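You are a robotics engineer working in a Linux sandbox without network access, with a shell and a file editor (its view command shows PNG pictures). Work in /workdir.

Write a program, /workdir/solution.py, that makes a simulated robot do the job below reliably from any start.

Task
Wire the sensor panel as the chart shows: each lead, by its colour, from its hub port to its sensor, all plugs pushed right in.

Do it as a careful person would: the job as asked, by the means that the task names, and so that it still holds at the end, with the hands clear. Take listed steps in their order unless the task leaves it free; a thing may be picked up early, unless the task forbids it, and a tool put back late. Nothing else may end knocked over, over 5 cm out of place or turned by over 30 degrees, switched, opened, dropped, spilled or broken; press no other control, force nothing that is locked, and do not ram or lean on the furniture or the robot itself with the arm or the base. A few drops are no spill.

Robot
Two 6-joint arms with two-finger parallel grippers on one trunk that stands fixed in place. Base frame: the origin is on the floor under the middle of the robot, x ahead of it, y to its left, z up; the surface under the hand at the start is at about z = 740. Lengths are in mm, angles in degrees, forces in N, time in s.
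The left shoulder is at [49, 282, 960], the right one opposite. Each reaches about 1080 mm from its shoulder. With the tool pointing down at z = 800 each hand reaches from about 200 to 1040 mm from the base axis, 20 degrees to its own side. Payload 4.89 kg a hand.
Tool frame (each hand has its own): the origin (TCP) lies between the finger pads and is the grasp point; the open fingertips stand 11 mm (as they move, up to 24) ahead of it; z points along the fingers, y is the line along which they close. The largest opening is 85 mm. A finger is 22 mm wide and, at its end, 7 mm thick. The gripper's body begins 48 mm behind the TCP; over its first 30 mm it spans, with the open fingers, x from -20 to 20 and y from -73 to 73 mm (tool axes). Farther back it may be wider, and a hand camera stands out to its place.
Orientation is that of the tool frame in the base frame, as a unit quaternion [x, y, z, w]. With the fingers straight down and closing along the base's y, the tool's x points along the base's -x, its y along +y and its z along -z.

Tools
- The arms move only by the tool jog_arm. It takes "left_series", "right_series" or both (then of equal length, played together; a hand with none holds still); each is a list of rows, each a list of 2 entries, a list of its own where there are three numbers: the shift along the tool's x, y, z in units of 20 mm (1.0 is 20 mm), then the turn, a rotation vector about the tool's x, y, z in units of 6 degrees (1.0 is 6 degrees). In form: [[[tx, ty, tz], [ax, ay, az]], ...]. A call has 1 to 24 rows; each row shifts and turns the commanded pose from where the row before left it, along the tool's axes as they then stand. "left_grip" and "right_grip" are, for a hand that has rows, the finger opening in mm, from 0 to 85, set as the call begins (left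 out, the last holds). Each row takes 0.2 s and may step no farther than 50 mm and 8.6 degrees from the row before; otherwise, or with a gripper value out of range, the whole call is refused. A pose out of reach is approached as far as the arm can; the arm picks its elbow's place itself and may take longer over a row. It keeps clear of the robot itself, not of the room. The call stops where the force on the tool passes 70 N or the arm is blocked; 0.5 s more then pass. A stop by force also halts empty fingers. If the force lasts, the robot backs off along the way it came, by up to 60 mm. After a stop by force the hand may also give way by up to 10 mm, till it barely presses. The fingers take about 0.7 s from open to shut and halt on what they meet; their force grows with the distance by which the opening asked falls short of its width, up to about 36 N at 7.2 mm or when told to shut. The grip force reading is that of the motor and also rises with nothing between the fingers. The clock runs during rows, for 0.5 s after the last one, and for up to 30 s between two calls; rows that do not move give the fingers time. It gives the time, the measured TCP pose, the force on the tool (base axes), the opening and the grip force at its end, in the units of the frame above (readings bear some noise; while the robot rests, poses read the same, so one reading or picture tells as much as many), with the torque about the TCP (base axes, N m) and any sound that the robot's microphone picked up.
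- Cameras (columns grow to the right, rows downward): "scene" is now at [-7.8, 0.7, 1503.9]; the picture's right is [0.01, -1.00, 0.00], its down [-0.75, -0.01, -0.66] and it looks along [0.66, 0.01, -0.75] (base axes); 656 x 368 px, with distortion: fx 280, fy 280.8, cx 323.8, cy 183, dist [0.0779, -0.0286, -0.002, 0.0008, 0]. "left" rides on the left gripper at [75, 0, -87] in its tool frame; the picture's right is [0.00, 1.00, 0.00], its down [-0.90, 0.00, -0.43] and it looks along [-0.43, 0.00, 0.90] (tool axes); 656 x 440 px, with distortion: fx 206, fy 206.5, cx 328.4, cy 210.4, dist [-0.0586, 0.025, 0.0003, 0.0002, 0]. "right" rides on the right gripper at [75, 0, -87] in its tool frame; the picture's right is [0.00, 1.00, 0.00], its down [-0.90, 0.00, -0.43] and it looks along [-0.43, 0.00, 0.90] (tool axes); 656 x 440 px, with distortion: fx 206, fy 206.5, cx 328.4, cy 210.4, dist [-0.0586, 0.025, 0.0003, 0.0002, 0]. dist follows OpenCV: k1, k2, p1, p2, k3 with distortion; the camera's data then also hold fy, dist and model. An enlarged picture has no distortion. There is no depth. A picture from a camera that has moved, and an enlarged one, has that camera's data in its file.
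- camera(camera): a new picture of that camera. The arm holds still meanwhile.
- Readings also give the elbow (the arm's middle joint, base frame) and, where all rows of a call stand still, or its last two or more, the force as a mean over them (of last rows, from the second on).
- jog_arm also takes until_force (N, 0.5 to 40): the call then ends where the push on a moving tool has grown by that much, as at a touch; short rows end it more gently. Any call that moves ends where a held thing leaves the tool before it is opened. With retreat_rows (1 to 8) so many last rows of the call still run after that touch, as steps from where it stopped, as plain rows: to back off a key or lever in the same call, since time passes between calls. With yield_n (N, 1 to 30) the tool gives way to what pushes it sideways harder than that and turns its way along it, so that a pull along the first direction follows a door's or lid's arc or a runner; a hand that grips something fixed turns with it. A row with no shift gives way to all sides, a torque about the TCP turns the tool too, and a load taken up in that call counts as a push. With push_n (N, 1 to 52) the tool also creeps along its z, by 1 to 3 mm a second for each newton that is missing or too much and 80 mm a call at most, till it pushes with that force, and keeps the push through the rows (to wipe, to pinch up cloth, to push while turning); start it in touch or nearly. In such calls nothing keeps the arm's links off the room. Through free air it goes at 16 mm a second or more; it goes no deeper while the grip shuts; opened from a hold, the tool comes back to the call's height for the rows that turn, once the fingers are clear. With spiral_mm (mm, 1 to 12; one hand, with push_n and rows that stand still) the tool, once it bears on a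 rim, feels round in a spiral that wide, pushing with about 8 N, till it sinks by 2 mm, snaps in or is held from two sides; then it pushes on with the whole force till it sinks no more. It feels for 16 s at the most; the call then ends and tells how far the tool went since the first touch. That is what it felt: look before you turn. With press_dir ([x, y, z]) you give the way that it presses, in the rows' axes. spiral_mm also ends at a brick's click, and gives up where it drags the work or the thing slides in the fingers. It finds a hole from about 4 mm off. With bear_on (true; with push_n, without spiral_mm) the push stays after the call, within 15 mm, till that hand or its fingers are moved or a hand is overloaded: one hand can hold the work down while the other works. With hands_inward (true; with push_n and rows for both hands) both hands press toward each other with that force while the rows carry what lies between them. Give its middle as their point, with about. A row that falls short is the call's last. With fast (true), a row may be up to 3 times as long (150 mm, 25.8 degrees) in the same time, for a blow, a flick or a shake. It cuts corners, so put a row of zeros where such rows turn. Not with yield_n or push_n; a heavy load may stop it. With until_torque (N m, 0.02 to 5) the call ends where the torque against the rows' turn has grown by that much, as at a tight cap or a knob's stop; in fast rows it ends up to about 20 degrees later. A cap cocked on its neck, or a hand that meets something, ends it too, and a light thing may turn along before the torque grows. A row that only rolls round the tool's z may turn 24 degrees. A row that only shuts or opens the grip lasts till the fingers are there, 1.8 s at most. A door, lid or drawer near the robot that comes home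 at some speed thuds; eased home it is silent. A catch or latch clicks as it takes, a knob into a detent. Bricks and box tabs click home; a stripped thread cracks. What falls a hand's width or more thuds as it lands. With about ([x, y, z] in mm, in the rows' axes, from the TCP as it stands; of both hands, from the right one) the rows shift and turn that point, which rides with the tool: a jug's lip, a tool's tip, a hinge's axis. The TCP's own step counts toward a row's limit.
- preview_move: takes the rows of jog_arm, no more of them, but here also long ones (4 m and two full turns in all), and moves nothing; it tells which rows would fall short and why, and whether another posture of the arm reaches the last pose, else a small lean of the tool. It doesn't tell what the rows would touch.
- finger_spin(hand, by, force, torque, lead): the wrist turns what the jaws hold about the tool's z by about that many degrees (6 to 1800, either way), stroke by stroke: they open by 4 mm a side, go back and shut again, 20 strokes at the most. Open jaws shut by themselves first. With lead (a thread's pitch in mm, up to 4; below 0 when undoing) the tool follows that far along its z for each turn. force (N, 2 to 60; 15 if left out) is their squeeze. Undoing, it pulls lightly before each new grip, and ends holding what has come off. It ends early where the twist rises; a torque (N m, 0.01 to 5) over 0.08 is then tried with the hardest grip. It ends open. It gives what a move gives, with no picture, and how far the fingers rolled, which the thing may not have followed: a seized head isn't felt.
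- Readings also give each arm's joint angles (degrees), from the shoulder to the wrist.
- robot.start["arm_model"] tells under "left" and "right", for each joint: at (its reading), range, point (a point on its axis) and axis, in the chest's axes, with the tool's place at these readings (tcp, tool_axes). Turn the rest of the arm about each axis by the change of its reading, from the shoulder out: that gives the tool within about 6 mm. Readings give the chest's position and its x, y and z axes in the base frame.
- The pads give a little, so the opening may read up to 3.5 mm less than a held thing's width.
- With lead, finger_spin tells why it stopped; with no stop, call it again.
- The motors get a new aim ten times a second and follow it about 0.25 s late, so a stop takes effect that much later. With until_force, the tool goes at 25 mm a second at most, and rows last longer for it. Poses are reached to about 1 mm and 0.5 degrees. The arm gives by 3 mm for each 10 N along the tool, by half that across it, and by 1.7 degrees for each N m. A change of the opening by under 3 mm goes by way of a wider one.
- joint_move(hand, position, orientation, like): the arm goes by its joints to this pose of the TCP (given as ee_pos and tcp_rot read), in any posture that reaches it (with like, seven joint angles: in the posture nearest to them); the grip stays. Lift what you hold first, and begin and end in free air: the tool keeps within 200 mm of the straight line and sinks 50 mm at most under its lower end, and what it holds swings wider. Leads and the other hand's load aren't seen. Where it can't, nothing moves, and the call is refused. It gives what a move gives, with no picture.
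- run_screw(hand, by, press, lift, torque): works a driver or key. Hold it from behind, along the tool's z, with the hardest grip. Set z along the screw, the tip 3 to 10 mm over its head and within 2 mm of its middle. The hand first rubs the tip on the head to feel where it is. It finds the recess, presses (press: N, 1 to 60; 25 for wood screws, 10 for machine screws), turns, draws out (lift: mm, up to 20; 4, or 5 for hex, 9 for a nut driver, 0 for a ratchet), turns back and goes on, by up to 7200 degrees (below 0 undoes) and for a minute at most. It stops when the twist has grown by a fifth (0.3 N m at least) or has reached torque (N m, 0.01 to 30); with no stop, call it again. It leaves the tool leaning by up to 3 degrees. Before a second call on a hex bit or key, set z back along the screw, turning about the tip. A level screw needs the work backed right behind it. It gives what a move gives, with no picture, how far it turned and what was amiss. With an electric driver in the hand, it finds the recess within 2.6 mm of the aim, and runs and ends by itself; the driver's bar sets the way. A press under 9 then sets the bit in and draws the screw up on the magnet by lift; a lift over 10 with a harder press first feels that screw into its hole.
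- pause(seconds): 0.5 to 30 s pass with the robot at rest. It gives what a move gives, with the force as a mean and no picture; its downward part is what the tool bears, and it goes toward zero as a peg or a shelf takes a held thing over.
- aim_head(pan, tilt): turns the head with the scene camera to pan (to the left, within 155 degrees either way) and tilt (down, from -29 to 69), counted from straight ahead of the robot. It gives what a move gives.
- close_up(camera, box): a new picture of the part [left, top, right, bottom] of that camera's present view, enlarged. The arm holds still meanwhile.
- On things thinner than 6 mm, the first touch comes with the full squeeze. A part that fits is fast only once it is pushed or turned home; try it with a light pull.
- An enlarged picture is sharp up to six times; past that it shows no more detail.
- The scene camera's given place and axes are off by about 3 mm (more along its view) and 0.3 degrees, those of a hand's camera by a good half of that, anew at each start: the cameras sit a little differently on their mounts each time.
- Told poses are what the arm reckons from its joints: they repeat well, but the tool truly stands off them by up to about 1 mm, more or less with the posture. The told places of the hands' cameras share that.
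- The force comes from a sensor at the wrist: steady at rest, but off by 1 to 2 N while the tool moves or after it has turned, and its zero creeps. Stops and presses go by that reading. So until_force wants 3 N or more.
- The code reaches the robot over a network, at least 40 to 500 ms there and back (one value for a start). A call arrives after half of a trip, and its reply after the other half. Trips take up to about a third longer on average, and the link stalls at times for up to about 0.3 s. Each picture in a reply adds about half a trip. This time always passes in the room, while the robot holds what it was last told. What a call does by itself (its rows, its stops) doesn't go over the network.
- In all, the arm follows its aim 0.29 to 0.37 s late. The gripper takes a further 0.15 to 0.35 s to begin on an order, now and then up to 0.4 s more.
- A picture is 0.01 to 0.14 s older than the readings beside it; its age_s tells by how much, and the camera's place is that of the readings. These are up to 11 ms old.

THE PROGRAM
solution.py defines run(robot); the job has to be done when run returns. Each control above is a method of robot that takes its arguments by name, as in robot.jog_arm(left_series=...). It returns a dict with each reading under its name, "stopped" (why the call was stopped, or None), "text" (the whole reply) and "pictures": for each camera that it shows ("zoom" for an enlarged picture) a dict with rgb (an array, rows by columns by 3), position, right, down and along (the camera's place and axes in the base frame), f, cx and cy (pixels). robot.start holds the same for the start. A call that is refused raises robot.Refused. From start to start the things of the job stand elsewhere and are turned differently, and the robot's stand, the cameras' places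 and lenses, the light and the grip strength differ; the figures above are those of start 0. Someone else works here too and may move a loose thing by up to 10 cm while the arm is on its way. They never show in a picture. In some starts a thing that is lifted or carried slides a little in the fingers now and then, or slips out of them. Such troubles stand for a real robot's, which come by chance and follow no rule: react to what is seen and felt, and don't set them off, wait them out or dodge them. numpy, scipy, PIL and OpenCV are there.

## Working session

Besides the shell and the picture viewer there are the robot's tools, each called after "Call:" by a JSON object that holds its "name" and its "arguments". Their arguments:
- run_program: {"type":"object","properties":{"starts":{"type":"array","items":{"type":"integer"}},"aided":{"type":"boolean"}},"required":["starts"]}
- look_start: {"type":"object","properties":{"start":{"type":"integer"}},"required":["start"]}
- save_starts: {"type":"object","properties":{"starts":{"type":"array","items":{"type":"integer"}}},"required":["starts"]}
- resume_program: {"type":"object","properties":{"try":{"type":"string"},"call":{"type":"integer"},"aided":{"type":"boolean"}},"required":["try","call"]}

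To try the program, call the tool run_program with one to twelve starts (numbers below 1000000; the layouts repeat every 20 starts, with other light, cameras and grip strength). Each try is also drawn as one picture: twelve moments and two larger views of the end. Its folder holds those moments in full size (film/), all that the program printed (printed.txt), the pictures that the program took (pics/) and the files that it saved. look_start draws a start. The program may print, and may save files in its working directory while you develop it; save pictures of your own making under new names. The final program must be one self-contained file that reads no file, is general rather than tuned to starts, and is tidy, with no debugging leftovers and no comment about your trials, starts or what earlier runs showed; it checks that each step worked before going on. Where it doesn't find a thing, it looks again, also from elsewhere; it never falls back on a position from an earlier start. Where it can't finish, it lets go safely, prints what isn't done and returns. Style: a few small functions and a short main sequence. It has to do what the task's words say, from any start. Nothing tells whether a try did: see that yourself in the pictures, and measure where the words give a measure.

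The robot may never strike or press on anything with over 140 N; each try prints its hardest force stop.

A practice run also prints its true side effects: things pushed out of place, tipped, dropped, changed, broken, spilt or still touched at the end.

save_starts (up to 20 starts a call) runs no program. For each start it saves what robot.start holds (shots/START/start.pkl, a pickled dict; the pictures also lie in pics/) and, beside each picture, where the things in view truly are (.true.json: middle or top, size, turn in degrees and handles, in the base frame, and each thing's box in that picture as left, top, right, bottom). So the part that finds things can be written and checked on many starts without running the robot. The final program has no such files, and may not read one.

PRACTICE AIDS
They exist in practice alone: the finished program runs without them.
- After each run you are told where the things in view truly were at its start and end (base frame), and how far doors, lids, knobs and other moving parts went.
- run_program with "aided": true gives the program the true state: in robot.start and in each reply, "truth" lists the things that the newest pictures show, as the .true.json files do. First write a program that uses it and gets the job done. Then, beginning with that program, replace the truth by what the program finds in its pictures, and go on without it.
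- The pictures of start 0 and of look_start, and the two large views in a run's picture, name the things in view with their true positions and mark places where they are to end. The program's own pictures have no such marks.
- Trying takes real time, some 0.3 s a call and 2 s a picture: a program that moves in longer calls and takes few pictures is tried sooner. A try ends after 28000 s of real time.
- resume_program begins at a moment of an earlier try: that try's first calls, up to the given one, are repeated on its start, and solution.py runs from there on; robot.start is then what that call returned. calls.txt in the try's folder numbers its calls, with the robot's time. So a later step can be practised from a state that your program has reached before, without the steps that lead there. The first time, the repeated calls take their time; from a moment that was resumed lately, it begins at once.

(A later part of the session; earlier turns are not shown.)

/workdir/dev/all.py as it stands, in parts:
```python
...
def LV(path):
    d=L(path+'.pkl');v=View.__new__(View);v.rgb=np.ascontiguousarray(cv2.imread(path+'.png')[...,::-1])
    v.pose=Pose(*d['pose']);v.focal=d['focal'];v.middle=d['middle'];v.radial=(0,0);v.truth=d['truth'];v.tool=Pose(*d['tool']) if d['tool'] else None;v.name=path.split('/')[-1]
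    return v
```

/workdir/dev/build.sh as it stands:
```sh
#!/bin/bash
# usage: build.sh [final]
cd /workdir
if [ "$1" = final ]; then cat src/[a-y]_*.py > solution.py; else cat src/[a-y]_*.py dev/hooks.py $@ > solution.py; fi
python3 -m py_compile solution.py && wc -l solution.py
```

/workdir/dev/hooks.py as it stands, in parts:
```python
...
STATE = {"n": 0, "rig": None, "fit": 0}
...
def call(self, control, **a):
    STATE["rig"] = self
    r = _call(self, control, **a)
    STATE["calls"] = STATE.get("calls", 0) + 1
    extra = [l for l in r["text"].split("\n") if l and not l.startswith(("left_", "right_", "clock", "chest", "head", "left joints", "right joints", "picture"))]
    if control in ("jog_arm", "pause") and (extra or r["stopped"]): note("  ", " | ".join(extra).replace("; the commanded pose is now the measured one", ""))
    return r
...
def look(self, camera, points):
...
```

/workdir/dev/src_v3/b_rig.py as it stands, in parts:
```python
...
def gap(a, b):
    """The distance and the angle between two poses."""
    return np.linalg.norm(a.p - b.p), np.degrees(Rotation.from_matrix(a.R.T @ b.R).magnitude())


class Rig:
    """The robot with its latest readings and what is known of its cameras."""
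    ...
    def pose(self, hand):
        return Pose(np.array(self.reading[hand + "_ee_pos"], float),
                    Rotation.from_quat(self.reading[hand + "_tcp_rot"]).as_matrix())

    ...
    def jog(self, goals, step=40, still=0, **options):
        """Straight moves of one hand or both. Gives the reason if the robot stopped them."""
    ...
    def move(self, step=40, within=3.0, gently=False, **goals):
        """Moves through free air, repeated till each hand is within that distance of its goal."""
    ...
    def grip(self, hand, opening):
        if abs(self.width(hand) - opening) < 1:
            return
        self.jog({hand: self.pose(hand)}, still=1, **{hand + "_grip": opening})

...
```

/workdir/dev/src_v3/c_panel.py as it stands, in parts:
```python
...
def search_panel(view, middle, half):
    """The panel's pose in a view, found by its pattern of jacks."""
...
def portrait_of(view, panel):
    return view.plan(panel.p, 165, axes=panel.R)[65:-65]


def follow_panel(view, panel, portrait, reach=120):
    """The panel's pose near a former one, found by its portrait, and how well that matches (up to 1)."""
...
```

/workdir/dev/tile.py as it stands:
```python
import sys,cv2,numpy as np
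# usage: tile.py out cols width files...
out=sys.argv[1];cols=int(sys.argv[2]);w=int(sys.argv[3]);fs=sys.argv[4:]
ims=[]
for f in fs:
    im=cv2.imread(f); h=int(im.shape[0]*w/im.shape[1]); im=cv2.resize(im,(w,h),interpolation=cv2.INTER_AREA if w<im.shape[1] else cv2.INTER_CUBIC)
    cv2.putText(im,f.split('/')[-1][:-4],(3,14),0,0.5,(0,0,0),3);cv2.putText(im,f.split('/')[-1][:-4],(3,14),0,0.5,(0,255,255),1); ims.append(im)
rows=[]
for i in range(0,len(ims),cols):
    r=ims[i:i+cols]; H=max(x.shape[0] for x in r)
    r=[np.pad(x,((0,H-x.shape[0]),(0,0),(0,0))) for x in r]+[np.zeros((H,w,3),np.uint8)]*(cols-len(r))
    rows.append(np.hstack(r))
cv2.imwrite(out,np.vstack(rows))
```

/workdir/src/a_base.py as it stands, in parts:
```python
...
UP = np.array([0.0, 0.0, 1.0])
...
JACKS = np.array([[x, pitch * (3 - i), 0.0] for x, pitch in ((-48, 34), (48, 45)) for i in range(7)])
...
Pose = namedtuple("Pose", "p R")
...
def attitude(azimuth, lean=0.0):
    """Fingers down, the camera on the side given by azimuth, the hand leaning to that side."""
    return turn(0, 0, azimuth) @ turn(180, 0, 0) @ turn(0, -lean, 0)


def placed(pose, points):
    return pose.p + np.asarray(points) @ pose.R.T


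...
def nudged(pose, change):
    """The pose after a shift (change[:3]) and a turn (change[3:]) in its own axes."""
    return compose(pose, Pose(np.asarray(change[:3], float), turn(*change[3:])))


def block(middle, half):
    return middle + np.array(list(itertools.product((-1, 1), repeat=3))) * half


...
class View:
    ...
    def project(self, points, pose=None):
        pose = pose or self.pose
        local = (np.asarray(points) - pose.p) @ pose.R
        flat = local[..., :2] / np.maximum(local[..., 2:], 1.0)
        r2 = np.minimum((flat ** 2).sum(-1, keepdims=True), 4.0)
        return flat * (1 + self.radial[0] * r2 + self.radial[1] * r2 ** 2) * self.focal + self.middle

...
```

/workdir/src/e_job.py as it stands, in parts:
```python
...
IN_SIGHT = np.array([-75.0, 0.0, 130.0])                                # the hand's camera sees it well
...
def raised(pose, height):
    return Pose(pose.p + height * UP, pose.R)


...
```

```bash
cd /workdir && cat dev/w.sh dev/v.sh dev/lg.sh; dev/w.sh 58 | cut -c1-170 | head -150
```

```text
#!/bin/bash
# w.sh S : the events of the latest run of a start, without the fits
f=$(/workdir/dev/lg.sh $1)/log.txt
grep -v '^  File\|^    \|it sank and bears\|^$\|\] fit ' $f | sed 's/  */ /g; s/\[ /[/g; s/ \]/]/g; s/; the commanded.*//' | cut -c1-150
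#!/bin/bash
# v.sh S [from-line [count]] : compact log of the latest run of a start
f=$(/workdir/dev/lg.sh $1)/log.txt
grep -v '^  File\|^    \|> let_go\|> carry\|> find\|> pick\|> take_o\|it sank and bears\|> plug_in\|^$' $f | sed 's/  */ /g; s/\[ /[/g; s/ \]/]/g' | cut -c1-210 | tail -n +${2:-1} | head -n ${3:-1000}
#!/bin/bash
# latest run folder for a start
ls -d /workdir/runs/*_start$1 | tail -n 1
[0s c3 p0] > survey
[38s c30 p12] > wire yellow
[38s c32 p14] > pick yellow
[38s c36 p18] cand [871.8 -184.5 745.7] 356 cost 2.2 28.3
[38s c36 p18] cand [600.7 -163. 745.7] 175 cost -0.0 5.0
[61s c47 p21] width 10.8 33.7
[67s c50 p21] > take_other_end yellow
[85s c61 p26] located [2.1 -4.4 0.5] [-0. 0. -1.] pitch 3
[97s c69 p28] width 10.8 33.3
[100s c70 p28] > carry 7
[105s c72 p28] INJECT yellow carryR right
[110s c75 p28] width 1.6 33.9
[110s c75 p28] TROUBLE induced carryR
[110s c75 p28] > recover yellow False
[113s c76 p28] > come_free right
[118s c80 p28] > let_go right
[124s c83 p28] > lift_clear left
[128s c85 p28] > take_other_end yellow
[148s c97 p33] located [-32.6 -3.2 6.6] [-0.4 0.2 -0.9] pitch 6
[158s c103 p35] width 12.0 33.5
[161s c104 p35] > carry 7
[164s c106 p35] > plug_in yellow 7
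[166s c110 p37] jack [0.2 0.4 0.] 1.07
[173s c112 p37] tip [-0.4 -1.8 -13.4] [-2. -1.7 1.6] heard: snap
[173s c112 p37] > let_go right
[182s c116 p37] > plug_in yellow 1
[185s c120 p39] jack [-0.8 0. 0.] 1.65
[193s c124 p39] tip [-0.9 -0.6 -14.7] [1.6 -2.3 3.4] heard: snap
[193s c124 p39] > let_go left
[200s c128 p39] > wire red
[200s c130 p41] > pick red
[200s c134 p45] cand [884.1 -362.2 745.7] 338 cost 2.3 9.7
[200s c134 p45] cand [631. -259.5 745.7] 158 cost -0.0 5.0
[220s c145 p48] width 10.8 34.2
[225s c148 p48] > take_other_end red
[246s c160 p53] located [9.6 -7.1 1.5] [-0. 0. -1.] pitch 3
[246s c160 p53] INJECT red dangle right
[249s c161 p53] heard: thud
[252s c163 p53] width 0.0 27.0
[252s c163 p53] TROUBLE induced dangle
[252s c163 p53] > recover red False
[254s c164 p53] > come_free left
[257s c166 p53] > let_go left
[263s c169 p53] > come_free right
[269s c173 p53] > let_go right
[274s c178 p55] > pick red
[274s c182 p59] cand [711.7 -287. 745.7] 126 cost 22.6 7.6
[274s c182 p59] cand [633.3 -374.3 745.7] 81 cost 25.0 10.0
[294s c194 p62] width 12.0 33.4
[299s c197 p62] > take_other_end red
[318s c208 p67] located [8.2 -7. 14.1] [0.3 -0.3 -0.9] pitch -26
[332s c216 p70] located [9.9 2.7 12.7] [0.3 0.3 -0.9] pitch 1
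[342s c222 p72] width 11.6 33.9
[346s c223 p72] > carry 8
[346s c223 p72] TROUBLE a plug has to be taken anew
[346s c223 p72] > recover red False
[348s c224 p72] > come_free right
[354s c228 p72] > let_go right
[359s c231 p72] > lift_clear left
[365s c233 p72] > take_other_end red
[382s c244 p77] located [-13.2 38. 2.4] [-0.2 -0.1 -1.] pitch 12
[394s c252 p79] width 11.2 34.1
[397s c253 p79] > carry 8
[401s c255 p79] > plug_in red 8
[403s c259 p81] jack [0. 0.5 0.] 0.96
[409s c262 p81] tip [0.3 -0.1 -14.6] [-0.2 -1.1 1.2] heard: snap
[409s c262 p81] > let_go right
[417s c266 p81] > plug_in red 3
[420s c270 p83] jack [0.1 -0.1 0.] 1.7
[428s c272 p83] tip [-0.5 -0.7 -14.6] [-0.1 -1.3 3.6] heard: snap
[428s c272 p83] > let_go left
[435s c276 p83] > wire blue
[435s c278 p85] > pick blue
[435s c281 p88] cand [979.1 239.1 745.7] 356 cost 2.4 41.3
[435s c281 p88] cand [708.2 256.7 745.7] 176 cost 4.2 5.0
[461s c293 p92] width 10.8 34.0
[464s c296 p92] left hand out of reach, approached as far as the arm can: row 1 (row 1: joint 6 at its end (1 is at the shoulder); short by 5.0 mm and
[468s c298 p92] > take_other_end blue
[489s c310 p97] located [-6.6 -4.7 2.6] [0.1 0.1 -1.] pitch -5
[500s c318 p99] width 11.6 34.3
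[503s c319 p99] > carry 9
[506s c321 p99] > plug_in blue 9
[508s c325 p101] jack [0.2 0.4 0.] 1.01
[518s c327 p101] tip [0.5 0.2 -14.] [0.6 -0.1 0.9] heard: snap
[518s c327 p101] > let_go right
[526s c331 p101] > plug_in blue 0
[528s c333 p101] INJECT blue hubL left
[533s c336 p101] width 0.0 30.4
[533s c336 p101] TROUBLE induced hubL
[533s c336 p101] > recover blue False
[535s c337 p101] > come_free left
[541s c341 p101] > let_go left
[546s c344 p101] > come_free right
[550s c347 p101] > let_go right
[554s c352 p103] > unplug 9
[570s c357 p103] width 11.6 33.9
[572s c358 p103] heard: pop
[572s c358 p103] > lift_clear right
[579s c360 p103] > take_other_end blue
[596s c371 p108] located [-44.5 -9.1 11.5] [-0.2 -0.4 -0.9] pitch -9
[607s c379 p110] width 12.8 33.7
[623s c389 p112] width 11.6 33.7
[625s c390 p112] > carry 9
[631s c392 p112] > plug_in blue 9
[633s c396 p114] jack [0.1 0.4 0.] 1.05
[639s c400 p114] tip [0.1 0.1 -14.5] [-1. 0.9 0.7] heard: snap
[639s c400 p114] > let_go right
[647s c404 p114] > plug_in blue 0
[650s c408 p116] jack [-0.5 0. 0.] 1.7
[657s c412 p116] tip [-1.3 -0.6 -14.4] [-1. -0.1 1.7] heard: snap
[657s c412 p116] > let_go left
[664s c416 p116] > wire green
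[664s c418 p118] > pick green
[664s c422 p122] cand [933. -275.9 745.7] 347 cost 2.7 15.8
[664s c422 p122] cand [667.2 -214.3 745.7] 167 cost 0.5 5.5
[687s c435 p125] width 10.8 34.1
[692s c438 p125] > take_other_end green
[713s c450 p130] located [-0.3 -5.9 -1.1] [-0.1 0. -1.] pitch 5
[726s c460 p132] width 11.2 33.5
[729s c461 p132] > carry 10
[734s c463 p132] INJECT green carryL left
[735s c464 p132] heard: thud
[738s c466 p132] width 0.0 26.9
[738s c466 p132] TROUBLE induced carryL
[738s c466 p132] > recover green False
[741s c467 p132] > come_free left
[746s c471 p132] > let_go left
[751s c474 p132] > lift_clear right
[756s c476 p132] > take_other_end green
[774s c487 p137] located [-13.7 -14.2 -4.5] [0. -0.1 -1.] pitch -4
[786s c495 p139] width 11.2 33.7
[788s c496 p139] > carry 10
[794s c498 p139] > plug_in green 10
[796s c502 p141] jack [0. -0.1 0.] 1.01
[805s c506 p141] tip [0.8 1.2 -14.1] [0.5 -0.1 -7.] heard: snap
[805s c506 p141] > let_go right
[812s c510 p141] > plug_in green 5
[816s c514 p143] jack [0. -0.1 0.] 1.66
[824s c518 p143] tip [-0.4 -0.6 -14.4] [2. -2.5 4.2] heard: snap
[824s c518 p143] > let_go left
[831s c522 p143] > wire white
[831s c524 p145] > pick white
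[831s c528 p149] cand [902.5 233.8 745.7] 8 cost 2.4 32.1
[831s c528 p149] cand [631.4 283.8 745.7] 154 cost 21.7 6.7
[859s c541 p153] width 10.8 33.6
[865s c544 p153] > take_other_end white
[886s c556 p158] located [-10.9 -8.2 -1.1] [-0.1 -0. -1.] pitch 4
[896s c562 p160] width 12.0 34.0
[898s c563 p160] > carry 11
[903s c565 p160] > plug_in white 11
```

```bash
cd /workdir && cat dev/inject.py; ls runs | tail -8; d=$(dev/lg.sh 58); ls $d | grep -v '^[vf][0-9]' | head -30
```

```text
# ---------------------------------------------------------------- induced drops (development only)
POINTS = ["lift", "afterL", "carryR", "dangle", "hubL", "carryL", "afterL"]
DONE = set()
def fault(job, colour, point, hand):
    if "shift" not in STATE:
        STATE["shift"] = int(abs(job.rig.robot.start["left_ee_pos"][0]) * 10) % 7
    k = job.chart[colour][1] - 7
    if POINTS[(k + STATE["shift"]) % 7] == point and colour not in DONE:
        DONE.add(colour)
        note("INJECT", colour, point, hand)
        job.rig.grip(hand, 30); job.rig.call("pause", seconds=1); job.rig.grip(hand, 0)
        raise Trouble("induced " + point)
def before(name, h):
    f = getattr(Job, name)
    def g(self, *a, **k):
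        h(self, *a, **k)
        return f(self, *a, **k)
    setattr(Job, name, g)
before("wire", lambda job, colour: STATE.update(colour=colour))
after(Job, "pick", lambda r, job, colour: fault(job, colour, "lift", *job.held))
after(Job, "locate_hanging", lambda r, job, hand, colour, *a: fault(job, colour, "dangle", OTHER[hand]))
after(Job, "carry", lambda r, job, sensor: (fault(job, STATE["colour"], "carryR", "right"), fault(job, STATE["colour"], "carryL", "left")))
before("plug_in", lambda job, colour, index: index < 7 and fault(job, colour, "afterL", "left"))
before("check_hold", lambda job, hand, colour: job.plugged(colour) and fault(job, colour, "hubL", "left"))
022_start6
022_start7
023_start7
024_start7
027_start40
027_start49
027_start5
027_start58
calls.txt
film
film.png
log.txt
pics
printed.txt
solution.py
```

```bash
cd /workdir && dev/w.sh 58 | cut -c1-150 | tail -n +151; echo ======; dev/w.sh 40 | grep -B14 -A2 'panel\|cannot' | cut -c1-150 | head -120
```

```text
[904s c569 p162] jack [0.1 0.4 0.] 1.09
[912s c573 p162] tip [0.2 -0.1 -13.7] [-0.6 -1.3 1.1] heard: snap
[912s c573 p162] > let_go right
[920s c577 p162] INJECT white afterL left
[924s c580 p162] width 0.0 27.3
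[924s c580 p162] TROUBLE induced afterL
[924s c580 p162] > recover white False
[927s c581 p162] > come_free left
[933s c585 p162] > let_go left
[937s c588 p162] > come_free right
[942s c591 p162] > let_go right
[946s c596 p164] > unplug 11
[963s c602 p164] width 12.0 34.0
[965s c603 p164] heard: pop
[965s c603 p164] > lift_clear right
[970s c605 p164] > take_other_end white
[988s c616 p169] located [-39.7 -10. 2.8] [-0.2 -0.3 -0.9] pitch -4
[999s c623 p171] width 12.8 33.8
[1015s c633 p173] width 11.6 33.6
[1017s c634 p173] > carry 11
[1022s c636 p173] > plug_in white 11
[1024s c640 p175] jack [0.1 0.6 0.] 1.11
[1032s c644 p175] tip [0.4 0.3 -14.1] [0.4 -0.1 1.3] heard: snap
[1032s c644 p175] > let_go right
[1039s c648 p175] > plug_in white 2
[1041s c652 p177] jack [-0.4 -0.1 0.] 1.6
[1051s c656 p177] tip [-1.2 -0.4 -12.9] [-1.4 0.4 1.1] heard: snap
[1051s c656 p177] > let_go left
[1058s c660 p177] > wire orange
[1058s c662 p179] > pick orange
[1058s c665 p182] cand [931.6 352.8 745.7] 355 cost 3.7 17.0
[1058s c665 p182] cand [660.8 375.9 745.7] 175 cost 1.8 6.8
[1080s c679 p186] width 10.8 33.5
[1086s c682 p186] INJECT orange lift left
[1087s c683 p186] heard: thud
[1090s c685 p186] width 0.0 27.0
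[1090s c685 p186] TROUBLE induced lift
[1090s c685 p186] > recover orange False
[1093s c686 p186] > come_free left
[1098s c690 p186] left hand out of reach, approached as far as the arm can: row 4 (row 4: joint 3 at its end (1 is at the shoulder); short by 8.0 mm a
[1098s c690 p186] > let_go left
[1099s c691 p186] left hand out of reach, approached as far as the arm can: row 1 (row 1: joint 3 at its end (1 is at the shoulder); short by 13.0 mm 
[1103s c693 p186] > come_free right
[1107s c696 p186] > let_go right
[1111s c701 p188] > pick orange
[1111s c705 p192] cand [683. 413.8 745.7] 241 cost 2.4 7.4
[1111s c705 p192] cand [909.1 379.9 745.7] 304 cost 7.8 18.8
[1111s c705 p192] cand [901.2 386.6 745.7] 114 cost 26.0 21.6
[1136s c720 p196] width 11.2 33.6
[1140s c723 p196] > take_other_end orange
[1159s c734 p201] located [-23.9 -12. 2.7] [-0. 0. -1.] pitch 0
[1170s c742 p203] width 12.4 33.7
[1173s c743 p203] > carry 12
[1179s c745 p203] > plug_in orange 12
[1181s c749 p205] jack [0.1 0.2 0.] 1.11
[1189s c753 p205] tip [0.1 -0.2 -14.3] [0.8 0. 0.4] heard: snap
[1189s c753 p205] > let_go right
[1196s c757 p205] > plug_in orange 6
[1199s c761 p207] jack [0.5 0. 0.] 1.71
[1206s c765 p207] tip [0.9 -0.9 -14.5] [-4. -0.9 -3.2] heard: snap
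[1206s c765 p207] > let_go left
[1214s c769 p207] > wire purple
[1214s c771 p209] > pick purple
[1214s c774 p212] cand [861.3 327.1 745.7] 358 cost 3.2 8.2
[1214s c774 p212] cand [589.5 335.2 745.7] 178 cost 0.6 5.6
[1235s c786 p216] width 10.8 34.2
[1240s c789 p216] > take_other_end purple
[1261s c801 p221] located [-11.7 1.2 -1.9] [0. 0.1 -1.] pitch -3
[1272s c809 p223] width 11.2 34.1
[1275s c810 p223] > carry 13
[1280s c812 p223] > plug_in purple 13
[1282s c816 p225] jack [0.1 0.4 0.] 1.16
[1289s c819 p225] tip [0.5 0.6 -14.3] [-0.4 0.2 1.3] heard: snap
[1289s c819 p225] > let_go right
[1296s c823 p225] INJECT purple afterL left
[1301s c826 p225] width 0.0 26.8
[1301s c826 p225] TROUBLE induced afterL
[1301s c826 p225] > recover purple False
[1304s c827 p225] > come_free left
[1309s c831 p225] > let_go left
[1314s c834 p225] > come_free right
[1319s c837 p225] > let_go right
[1323s c842 p227] > unplug 13
[1338s c847 p227] width 10.8 33.9
[1340s c848 p227] heard: pop
[1340s c848 p227] > lift_clear right
[1345s c850 p227] > take_other_end purple
[1362s c861 p232] located [-41.1 -16. 3.4] [-0.2 -0.4 -0.9] pitch -8
[1372s c867 p234] width 12.0 34.4
[1374s c868 p234] > carry 13
[1378s c870 p234] > plug_in purple 13
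[1380s c874 p236] jack [-0.1 0.4 0.] 1.13
[1388s c878 p236] tip [0.4 0.4 -14.6] [0.6 0.6 1.8] heard: snap
[1388s c878 p236] > let_go right
[1395s c882 p236] > plug_in purple 4
[1397s c886 p238] jack [0.1 -0.2 0.] 1.5
[1408s c890 p238] tip [-1. -0.5 -13.5] [0.6 -1.6 2.6] heard: snap
[1408s c890 p238] > let_go left
[1419s c895 p239] panel [25.3 1.] 0.82
[1419s c898 p242] end 170 s cpu
======
[965s c594 p161] > lift_clear left
[970s c596 p161] > take_other_end white
[988s c607 p166] located [-22.8 12.2 -2.7] [0. 0.1 -1.] pitch -4
[1000s c615 p168] width 11.1 40.7
[1002s c616 p168] > carry 11
[1007s c618 p168] > plug_in white 11
[1009s c622 p170] jack [-0.1 0.5 0.] 1.25
[1018s c626 p170] tip [-0.1 -0.2 -14.4] [0.3 0.3 0.7] heard: snap
[1018s c626 p170] > let_go right
[1025s c630 p170] > plug_in white 2
[1028s c634 p172] jack [-0.2 0.1 0.] 1.75
[1036s c638 p172] tip [1.2 0.1 -14.] [-1.8 -3.1 1.1] heard: snap
[1036s c638 p172] > let_go left
[1045s c642 p172] > wire orange
[1045s c643 p173] panel [22. 5.] 0.85
[1045s c644 p174] > pick orange
[1045s c647 p177] cand [766. 366.3 746.1] 18 cost 2.1 7.1
--
[1289s c797 p222] > carry 13
[1294s c799 p222] > plug_in purple 13
[1296s c803 p224] jack [0.9 -0.1 0.] 1.37
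[1302s c805 p224] tip [1.4 0.4 -15.1] [-0.9 -0.5 2.2] heard: snap
[1302s c805 p224] > let_go right
[1310s c809 p224] > plug_in purple 4
[1312s c811 p224] INJECT purple hubL left
[1317s c814 p224] width 10.8 40.4
[1317s c814 p224] TROUBLE induced hubL
[1317s c814 p224] > recover purple False
[1320s c815 p224] > come_free right
[1325s c818 p224] > let_go right
[1328s c821 p224] > plug_in purple 4
[1331s c825 p226] jack [-0.1 -0.9 0.] 1.15
[1334s c828 p226] TROUBLE a hand cannot get where it is to go
[1334s c828 p226] > recover purple False
[1337s c829 p226] > come_free right
```

```bash
cd /workdir && d=$(dev/lg.sh 58); tail -n 16 $d/calls.txt | cut -c1-200; ls $d | grep '^v2[34].*png'; python3 dev/tile.py dev/t.png 2 700 $d/v228_scene.png $d/v238_left.png $d/v239_scene.png $d/v240_scene.png 2>&1 | tail -1; ls $d/v22*png
```

```text
883 1396.0 s jog_arm
884 1397.1 s jog_arm
885 1397.1 s close_up
886 1397.4 s close_up
887 1398.5 s jog_arm
888 1399.4 s jog_arm
889 1400.2 s jog_arm
890 1407.6 s jog_arm
891 1413.4 s jog_arm
892 1414.9 s jog_arm
893 1416.5 s jog_arm
894 1419.4 s jog_arm
895 1419.4 s close_up
896 1421.9 s close_up
897 1422.1 s close_up
898 1424.6 s close_up
v230_right.png
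v231_left.png
v232_left.png
v233_left.png
v234_left.png
v235_right.png
v236_right.png
v237_left.png
v238_left.png
v239_scene.png
v240_scene.png
v241_scene.png
v242_scene.png
/workdir/runs/027_start58/v220_right.png
/workdir/runs/027_start58/v221_right.png
/workdir/runs/027_start58/v222_right.png
/workdir/runs/027_start58/v223_right.png
/workdir/runs/027_start58/v224_right.png
/workdir/runs/027_start58/v225_right.png
/workdir/runs/027_start58/v226_scene.png
/workdir/runs/027_start58/v227_scene.png
/workdir/runs/027_start58/v228_scene.png
/workdir/runs/027_start58/v229_scene.png
```

View /workdir/dev/t.png

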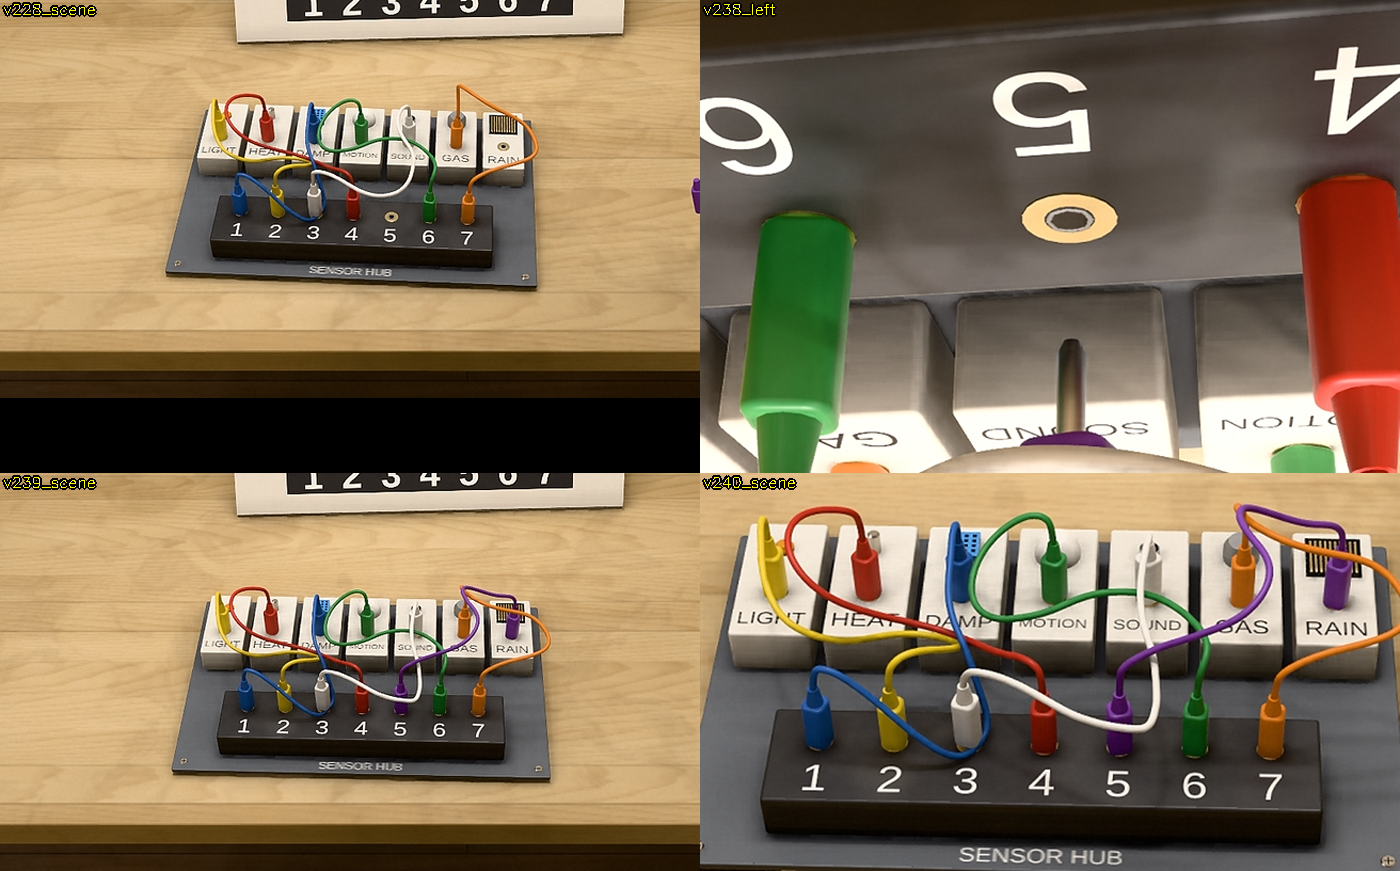

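```bash
cd /workdir && d=$(dev/lg.sh 58); sed -n '652,662p;764,770p;876,883p' $d/calls.txt | cut -c1-200; grep -n 'c88[6-9]\|c89[0-5]' $d/log.txt | cut -c1-330; d=$(dev/lg.sh 40);  sed -n '634,644p' $d/calls.txt; grep -n 'c63[4-9]\|c64[0-3]' $d/log.txt | cut -c1-330; ls $d/film
```

```text
652 1041.5 s close_up
653 1042.6 s jog_arm
654 1043.4 s jog_arm
655 1044.2 s jog_arm
656 1050.9 s jog_arm
657 1052.6 s jog_arm
658 1054.0 s jog_arm
659 1055.7 s jog_arm
660 1058.3 s jog_arm
661 1058.4 s close_up
662 1060.7 s close_up
764 1202.6 s jog_arm
765 1206.2 s jog_arm
766 1207.8 s jog_arm
767 1209.5 s jog_arm
768 1211.1 s jog_arm
769 1214.3 s jog_arm
770 1214.4 s close_up
876 1382.3 s jog_arm
877 1383.1 s jog_arm
878 1387.6 s jog_arm
879 1389.1 s jog_arm
880 1390.5 s jog_arm
881 1392.2 s jog_arm
882 1394.8 s jog_arm
883 1396.0 s jog_arm
381:[1397s c886 p238] jack [ 0.1 -0.2  0. ] 1.5
382:[1408s c890 p238]    the left tool went since the first touch: [-3.1, 0.0, -14.1] | heard: snap | stopped in row 2 (left hand): it sank and bears again, or is held from two sides
383:[1408s c890 p238] tip [ -1.   -0.5 -13.5] [ 0.6 -1.6  2.6] heard: snap
384:[1408s c890 p238] > let_go left
385:[1419s c895 p239] panel [25.3  1. ] 0.82
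634 1028.3 s close_up
635 1029.5 s jog_arm
636 1030.4 s jog_arm
637 1031.3 s jog_arm
638 1036.3 s jog_arm
639 1037.8 s jog_arm
640 1039.6 s jog_arm
641 1041.6 s jog_arm
642 1045.1 s jog_arm
643 1045.2 s close_up
644 1047.6 s close_up
269:[1028s c634 p172] jack [-0.2  0.1  0. ] 1.75
270:[1036s c638 p172]    the left tool went since the first touch: [-0.3, 0.4, -6.9] | heard: snap | stopped in row 2 (left hand): it sank and bears again, or is held from two sides
271:[1036s c638 p172] tip [  1.2   0.1 -14. ] [-1.8 -3.1  1.1] heard: snap
272:[1036s c638 p172] > let_go left
273:[1045s c642 p172] > wire orange
274:[1045s c643 p173] panel [22.  5.] 0.85
00_0s.png
01_45s.png
02_95s.png
03_138s.png
04_218s.png
05_338s.png
06_524s.png
07_684s.png
08_850s.png
09_996s.png
10_1228s.png
11_1485s.png
```

```bash
cd /workdir && ls runs | tr '\n' ' '; echo; grep -H '\] panel' runs/02[0-7]*/log.txt | cut -c1-120 | head -40; cat dev/all.py; ls runs/020_start10 | grep -v '^[vf][0-9]'; ls runs/020_start10/pics | head -5; ls runs/020_start10/pics | wc -l
```

```text
002_start1 003_start0 004_start0 005_start0 006_start0 007_start0 008_start0 009_start0 009_start1 009_start2 009_start3 009_start4 009_start5 009_start6 009_start7 009_start8 009_start9 010_start20 010_start21 010_start22 010_start23 010_start24 010_start25 010_start26 010_start27 011_start0 012_start0 013_start0 014_start0 015_start0 016_start0 017_start26 018_start1 018_start26 019_start1 019_start2 019_start3 019_start8 020_start10 020_start11 020_start12 020_start13 020_start14 020_start15 020_start16 020_start17 020_start18 020_start19 021_start1 021_start16 021_start3 022_start4 022_start5 022_start6 022_start7 023_start7 024_start7 027_start40 027_start49 027_start5 027_start58 
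runs/022_start7/log.txt:[687s c319 p95] panel [86.3 28. ] 0.89
runs/027_start40/log.txt:[1045s c643 p173] panel [22.  5.] 0.85
runs/027_start58/log.txt:[1419s c895 p239] panel [25.3  1. ] 0.82
import sys,glob,pickle,time,json; sys.path.insert(0,'/workdir/dev')
for _f in sorted(glob.glob('/workdir/src/[a-y]_*.py')): exec(compile(open(_f).read(),_f,'exec'))
L=lambda f:pickle.load(open(f,'rb'))
np.set_printoptions(precision=2,suppress=True,linewidth=200)
def draw(view,plug,rgb=None,col=(0,255,255)):
    im=(view.rgb if rgb is None else rgb).copy()
    for part in PLUG_PARTS:
        h=cv2.convexHull(view.project(placed(plug,part)).astype(np.float32))
        cv2.polylines(im,[(h*16).astype(np.int32)],True,col,1,cv2.LINE_AA,4)
    return im
def tiles(ims,cols,w,out='/workdir/dev/t.png'):
    ims=[cv2.resize(i,(w,int(i.shape[0]*w/i.shape[1])),interpolation=cv2.INTER_AREA) for i in ims]
    H=max(i.shape[0] for i in ims); ims=[np.pad(i,((0,H-i.shape[0]),(0,0),(0,0))) for i in ims]
    ims+= [ims[0]*0]*(-len(ims)%cols)
    cv2.imwrite(out,np.vstack([np.hstack(ims[i:i+cols]) for i in range(0,len(ims),cols)])[...,::-1])
def LV(path):
    d=L(path+'.pkl');v=View.__new__(View);v.rgb=np.ascontiguousarray(cv2.imread(path+'.png')[...,::-1])
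    v.pose=Pose(*d['pose']);v.focal=d['focal'];v.middle=d['middle'];v.radial=(0,0);v.truth=d['truth'];v.tool=Pose(*d['tool']) if d['tool'] else None;v.name=path.split('/')[-1]
    return v
calls.txt
film
film.png
log.txt
pics
printed.txt
solution.py
000_left.json
000_left.png
000_right.json
000_right.png
000_scene.json
306
```

```bash
cd /workdir && cat > dev/moved.py <<'EOF'
# panel displacement between first and last scene view in dev-build run folders
exec(open('/workdir/dev/all.py').read())
import os
for d in sorted(sum((glob.glob(f'/workdir/runs/{n}_*') for n in sys.argv[1:]),[])):
    fs=sorted(glob.glob(d+'/v*_scene.png'))
    if not fs: continue
    v0=LV(fs[0][:-4]); mid=np.array([660,0,770.6]); p=search_panel(v0,mid,330); por=portrait_of(v0,p)
    # last wide view
    for f in fs[::-1]:
        v=LV(f[:-4]); px=v.project(placed(p,JACKS))
        if (px>0).all() and (px<v.rgb.shape[1::-1]).all(): break
    now,m=follow_panel(v,p,por,60)
    print(os.path.basename(d), v.name, 'of', os.path.basename(fs[-1]), np.round(now.p-p.p,1), np.round(gap(now,p),1), round(m,2))
EOF
python3 dev/moved.py 019 020 021 022 027
```

```text
019_start1 v066_scene of v105_scene.png [-1.   0.1  0. ] [1. 0.] 0.88
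019_start2 v143_scene of v143_scene.png [0. 0. 0.] [0. 0.] 0.84
019_start3 v010_scene of v023_scene.png [-1.   0.1  0. ] [1. 0.] 0.94
019_start8 v139_scene of v139_scene.png [-1.  -0.1  0. ] [1. 0.] 0.82
020_start10 v147_scene of v147_scene.png [-1.  0.  0.] [1. 0.] 0.82
020_start11 v139_scene of v139_scene.png [0. 0. 0.] [0. 0.] 0.81
020_start12 v137_scene of v137_scene.png [0. 0. 0.] [0. 0.] 0.82
020_start13 v137_scene of v137_scene.png [0. 0. 0.] [0. 0.] 0.83
020_start14 v143_scene of v143_scene.png [0. 0. 0.] [0. 0.] 0.84
020_start15 v143_scene of v143_scene.png [-1.1 -0.8  0. ] [1.4 0. ] 0.82
020_start16 v010_scene of v128_scene.png [0. 0. 0.] [0. 0.] 0.96
020_start17 v137_scene of v137_scene.png [0. 0. 0.] [0. 0.] 0.83
020_start18 v137_scene of v137_scene.png [0. 0. 0.] [0. 0.] 0.84
020_start19 v139_scene of v139_scene.png [-1.  0.  0.] [1. 0.] 0.82
021_start1 v167_scene of v167_scene.png [-1.   0.1  0. ] [1. 0.] 0.78
021_start16 v163_scene of v163_scene.png [-1.  0.  0.] [1. 0.] 0.79
021_start3 v170_scene of v170_scene.png [-1.   0.1  0. ] [1. 0.] 0.78
022_start4 v242_scene of v242_scene.png [0. 0. 0.] [0. 0.] 0.79
022_start5 v463_scene of v463_scene.png [0. 0. 0.] [0. 0.] 0.82
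022_start6 v295_scene of v295_scene.png [0. 0. 0.] [0. 0.] 0.79
022_start7 v280_scene of v281_scene.png [-78.1  33.2   0. ] [84.9 28. ] 0.73
027_start40 v247_scene of v247_scene.png [-23.   -0.8   0. ] [23.  5.] 0.78
027_start49 v239_scene of v239_scene.png [0. 0. 0.] [0. 0.] 0.79
027_start5 v248_scene of v248_scene.png [0. 0. 0.] [0. 0.] 0.8
027_start58 v242_scene of v242_scene.png [-25.3  -7.1   0. ] [26.2  1. ] 0.78
```

```bash
cd /workdir && for v in 2 3; do echo v$v; grep -A14 'def let_go' dev/src_v$v/e_job.py; done; grep -A16 'def let_go' runs/020_start10/solution.py | head -20
```

```text
v2
    def let_go(self, hand):
        """Opens the fingers, draws them back, and takes the hand out of the way."""
        rig = self.rig
        rig.grip(hand, 20)
        self.held.pop(hand, None)
        rig.jog({hand: nudged(rig.pose(hand), [0, 0, -60, 0, 0, 0])}, step=15)
        self.withdraw(hand)

    def withdraw(self, hand):
        rig, tool = self.rig, self.rig.pose(hand)
        if tool.p[2] < self.middle[2] + 240:
            rig.jog({hand: raised(tool, self.middle[2] + 250 - tool.p[2])})
        joint = rig.reading[hand + "_joint angles"][-1]
        if abs(joint) > 120:
            rig.jog({hand: nudged(rig.pose(hand), [0, 0, 0, 0, 0, SIDE[hand] * joint / 2])})
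v3
    def let_go(self, hand):
        """Opens the fingers, draws them back, and takes the hand out of the way."""
        rig = self.rig
        rig.grip(hand, max(rig.width(hand), 20))
        self.held.pop(hand, None)
        rig.jog({hand: nudged(rig.pose(hand), [0, 0, -60, 0, 0, 0])}, step=15)
        self.rise(hand, 250)
        joint = rig.reading[hand + "_joint angles"][-1]
        if abs(joint) > 120:
            rig.jog({hand: nudged(rig.pose(hand), [0, 0, 0, 0, 0, SIDE[hand] * joint / 2])})
        self.park(hand)

    def rise(self, hand, height):
        """Straight up to that height over the table, or as far as the arm can."""
        tool = self.rig.pose(hand)
    def let_go(self, hand):
        """Opens the fingers, draws them back, and takes the hand out of the way."""
        rig = self.rig
        rig.grip(hand, 20)
        self.held.pop(hand, None)
        rig.jog({hand: nudged(rig.pose(hand), [0, 0, -60, 0, 0, 0])}, step=15)
        self.withdraw(hand)

    def withdraw(self, hand):
        rig, tool = self.rig, self.rig.pose(hand)
        if tool.p[2] < self.middle[2] + 240:
            rig.jog({hand: raised(tool, self.middle[2] + 250 - tool.p[2])})
        joint = rig.reading[hand + "_joint angles"][-1]
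        if abs(joint) > 120:
            rig.jog({hand: nudged(rig.pose(hand), [0, 0, 0, 0, 0, SIDE[hand] * joint / 2])})
        self.park(hand)
```

```bash
cd /workdir && d=$(dev/lg.sh 40); python3 dev/tile.py dev/t.png 2 700 $d/v162_scene.png $d/v172_left.png $d/v173_scene.png $d/v174_scene.png 2>&1 | tail -1; ls $d/v1[67]*png
```

```text
/workdir/runs/027_start40/v160_right.png
/workdir/runs/027_start40/v161_right.png
/workdir/runs/027_start40/v162_scene.png
/workdir/runs/027_start40/v163_scene.png
/workdir/runs/027_start40/v164_left.png
/workdir/runs/027_start40/v165_right.png
/workdir/runs/027_start40/v166_right.png
/workdir/runs/027_start40/v167_right.png
/workdir/runs/027_start40/v168_right.png
/workdir/runs/027_start40/v169_right.png
/workdir/runs/027_start40/v170_right.png
/workdir/runs/027_start40/v171_left.png
/workdir/runs/027_start40/v172_left.png
/workdir/runs/027_start40/v173_scene.png
/workdir/runs/027_start40/v174_scene.png
/workdir/runs/027_start40/v175_scene.png
/workdir/runs/027_start40/v176_scene.png
/workdir/runs/027_start40/v177_scene.png
/workdir/runs/027_start40/v178_scene.png
/workdir/runs/027_start40/v179_left.png
```

View /workdir/dev/t.png

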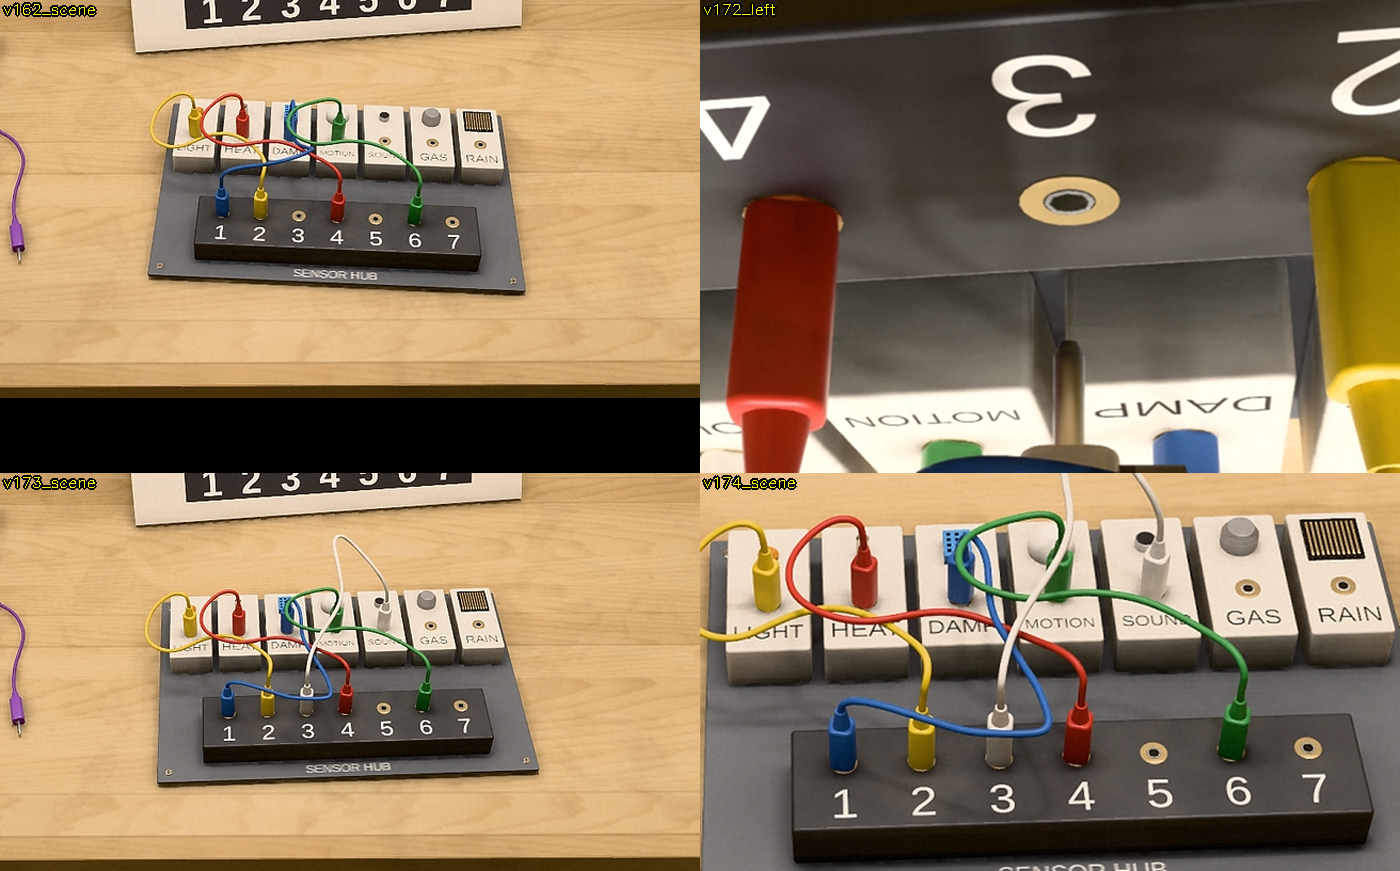

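```bash
cd /workdir && cat > dev/diag1.py <<'EOF'

def run(robot):
    rig = Rig(robot)
    STATE["rig"] = rig
    tool = rig.pose("left")
    axes = attitude(235, 35)
    rig.move(right=Pose(tool.p - axes @ IN_SIGHT * 1.5 + 80 * UP, axes))
    rig.move(right=Pose(tool.p - axes @ IN_SIGHT * 1.5, axes))
    def snap(tag):
        r = rig.call("pause", seconds=0.5)
        print(tag, rig.pose("left").p, r["left_contact_force"], r["left_gripper_width"], r["left_grip_force"])
        rig.look("right", block(tool.p + [-20, 0, 20], 45))
        rig.look("left", block(rig.pose("left").p, 35))
    snap("held")
    rig.grip("left", 20)
    snap("open")
    for i in range(5):
        rig.jog({"left": nudged(rig.pose("left"), [0, 0, -12, 0, 0, 0])}, step=15)
        snap(f"back{i}")
    for i in range(3):
        rig.jog({"left": raised(rig.pose("left"), 25)}, step=15)
        snap(f"up{i}")
EOF
dev/build.sh dev/diag1.py
```

```text
998 solution.py
```

Call:
{"name": "resume_program", "arguments": {"try": "027_start40", "call": 638}}

```text
start 40: the program ran to its end; ended at 1065 s after 44 calls; force stops 0; side effects: none; picture: runs/028_start40/film.png
truly, at the start (base frame, mm): blue sensor lead middle [625.0, 179.0, 742.0]; blue sensor plug middle [486.0, 180.0, 745.0], turned 90.0 degrees; blue sensor plug middle [765.0, 179.0, 745.0], turned -90.0 degrees; yellow sensor lead middle [631.0, -279.0, 742.0]; yellow sensor plug middle [491.0, -273.0, 745.0], turned 87.0 degrees; yellow sensor plug middle [770.0, -286.0, 745.0], turned -93.0 degrees; white sensor lead middle [631.0, 138.0, 742.0]; white sensor plug middle [492.0, 147.0, 745.0], turned 86.0 degrees; white sensor plug middle [770.0, 129.0, 745.0], turned -94.0 degrees; red sensor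 lead middle [657.0, -414.0, 742.0]; red sensor plug middle [523.0, -376.0, 745.0], turned 74.0 degrees; red sensor plug middle [792.0, -451.0, 745.0], turned -106.0 degrees; purple sensor lead middle [728.0, 245.0, 742.0]; purple sensor plug middle [593.0, 212.0, 745.0], turned 104.0 degrees; purple sensor plug middle [864.0, 278.0, 745.0], turned -76.0 degrees; green sensor lead middle [694.0, -357.0, 742.0]
truly, at the end (base frame, mm): blue sensor lead middle [595.0, -33.0, 823.0]; blue sensor plug middle [678.0, -35.0, 783.0], turned -37.0 degrees; blue sensor plug middle [582.0, 22.0, 782.0], turned -12.0 degrees; yellow sensor lead middle [636.0, 43.0, 813.0]; yellow sensor plug middle [678.0, 55.0, 782.0], turned 154.0 degrees; yellow sensor plug middle [582.0, -12.0, 782.0], turned -9.0 degrees; white sensor lead middle [649.0, -80.0, 848.0]; white sensor plug middle [582.0, -46.0, 782.0], turned 83.0 degrees; white sensor plug middle [678.0, -125.0, 782.0], turned -121.0 degrees; red sensor lead middle [629.0, -9.0, 821.0]; red sensor plug middle [678.0, 10.0, 782.0], turned 154.0 degrees; red sensor plug middle [582.0, -80.0, 782.0], turned 75.0 degrees; purple sensor lead middle [728.0, 245.0, 742.0]; purple sensor plug middle [593.0, 212.0, 745.0], turned 104.0 degrees; purple sensor plug middle [864.0, 278.0, 745.0], turned -76.0 degrees; green sensor lead middle [634.0, -85.0, 822.0]
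held [578.  -38.7 797.7] [-0.2, -3.5, -0.5] 10.8 41.0
open [578.1 -38.5 797.8] [-0.9, -2.7, -0.4] 19.7 0.0
back0 [570.2 -37.2 805.6] [-0.6, -2.6, -1.0] 19.7 0.1
back1 [561.8 -35.6 814.3] [0.0, -3.1, -0.7] 19.7 0.1
back2 [554.8 -33.8 823. ] [2.9, -2.3, -0.3] 19.7 0.1
back3 [548.1 -32.2 830.8] [7.7, -2.5, -1.0] 19.7 0.1
back4 [541.7 -29.7 838.7] [15.0, -1.4, -1.9] 19.7 0.1
up0 [541.7 -30.1 862.6] [12.2, -1.6, -3.6] 19.7 0.0
up1 [540.4 -29.3 886.3] [8.8, -0.4, -7.9] 19.7 0.0
up2 [537.1 -30.8 914.3] [-1.8, -3.4, -0.9] 19.7 0.1
```

```bash
cd /workdir && d=runs/028_start40; python3 dev/tile.py dev/t.png 3 560 $d/v001_right.png $d/v003_right.png $d/v007_right.png $d/v011_right.png $d/v013_right.png $d/v017_right.png  $d/v002_left.png $d/v008_left.png $d/v014_left.png 2>&1 | tail -1
```

```text
(no output)
```

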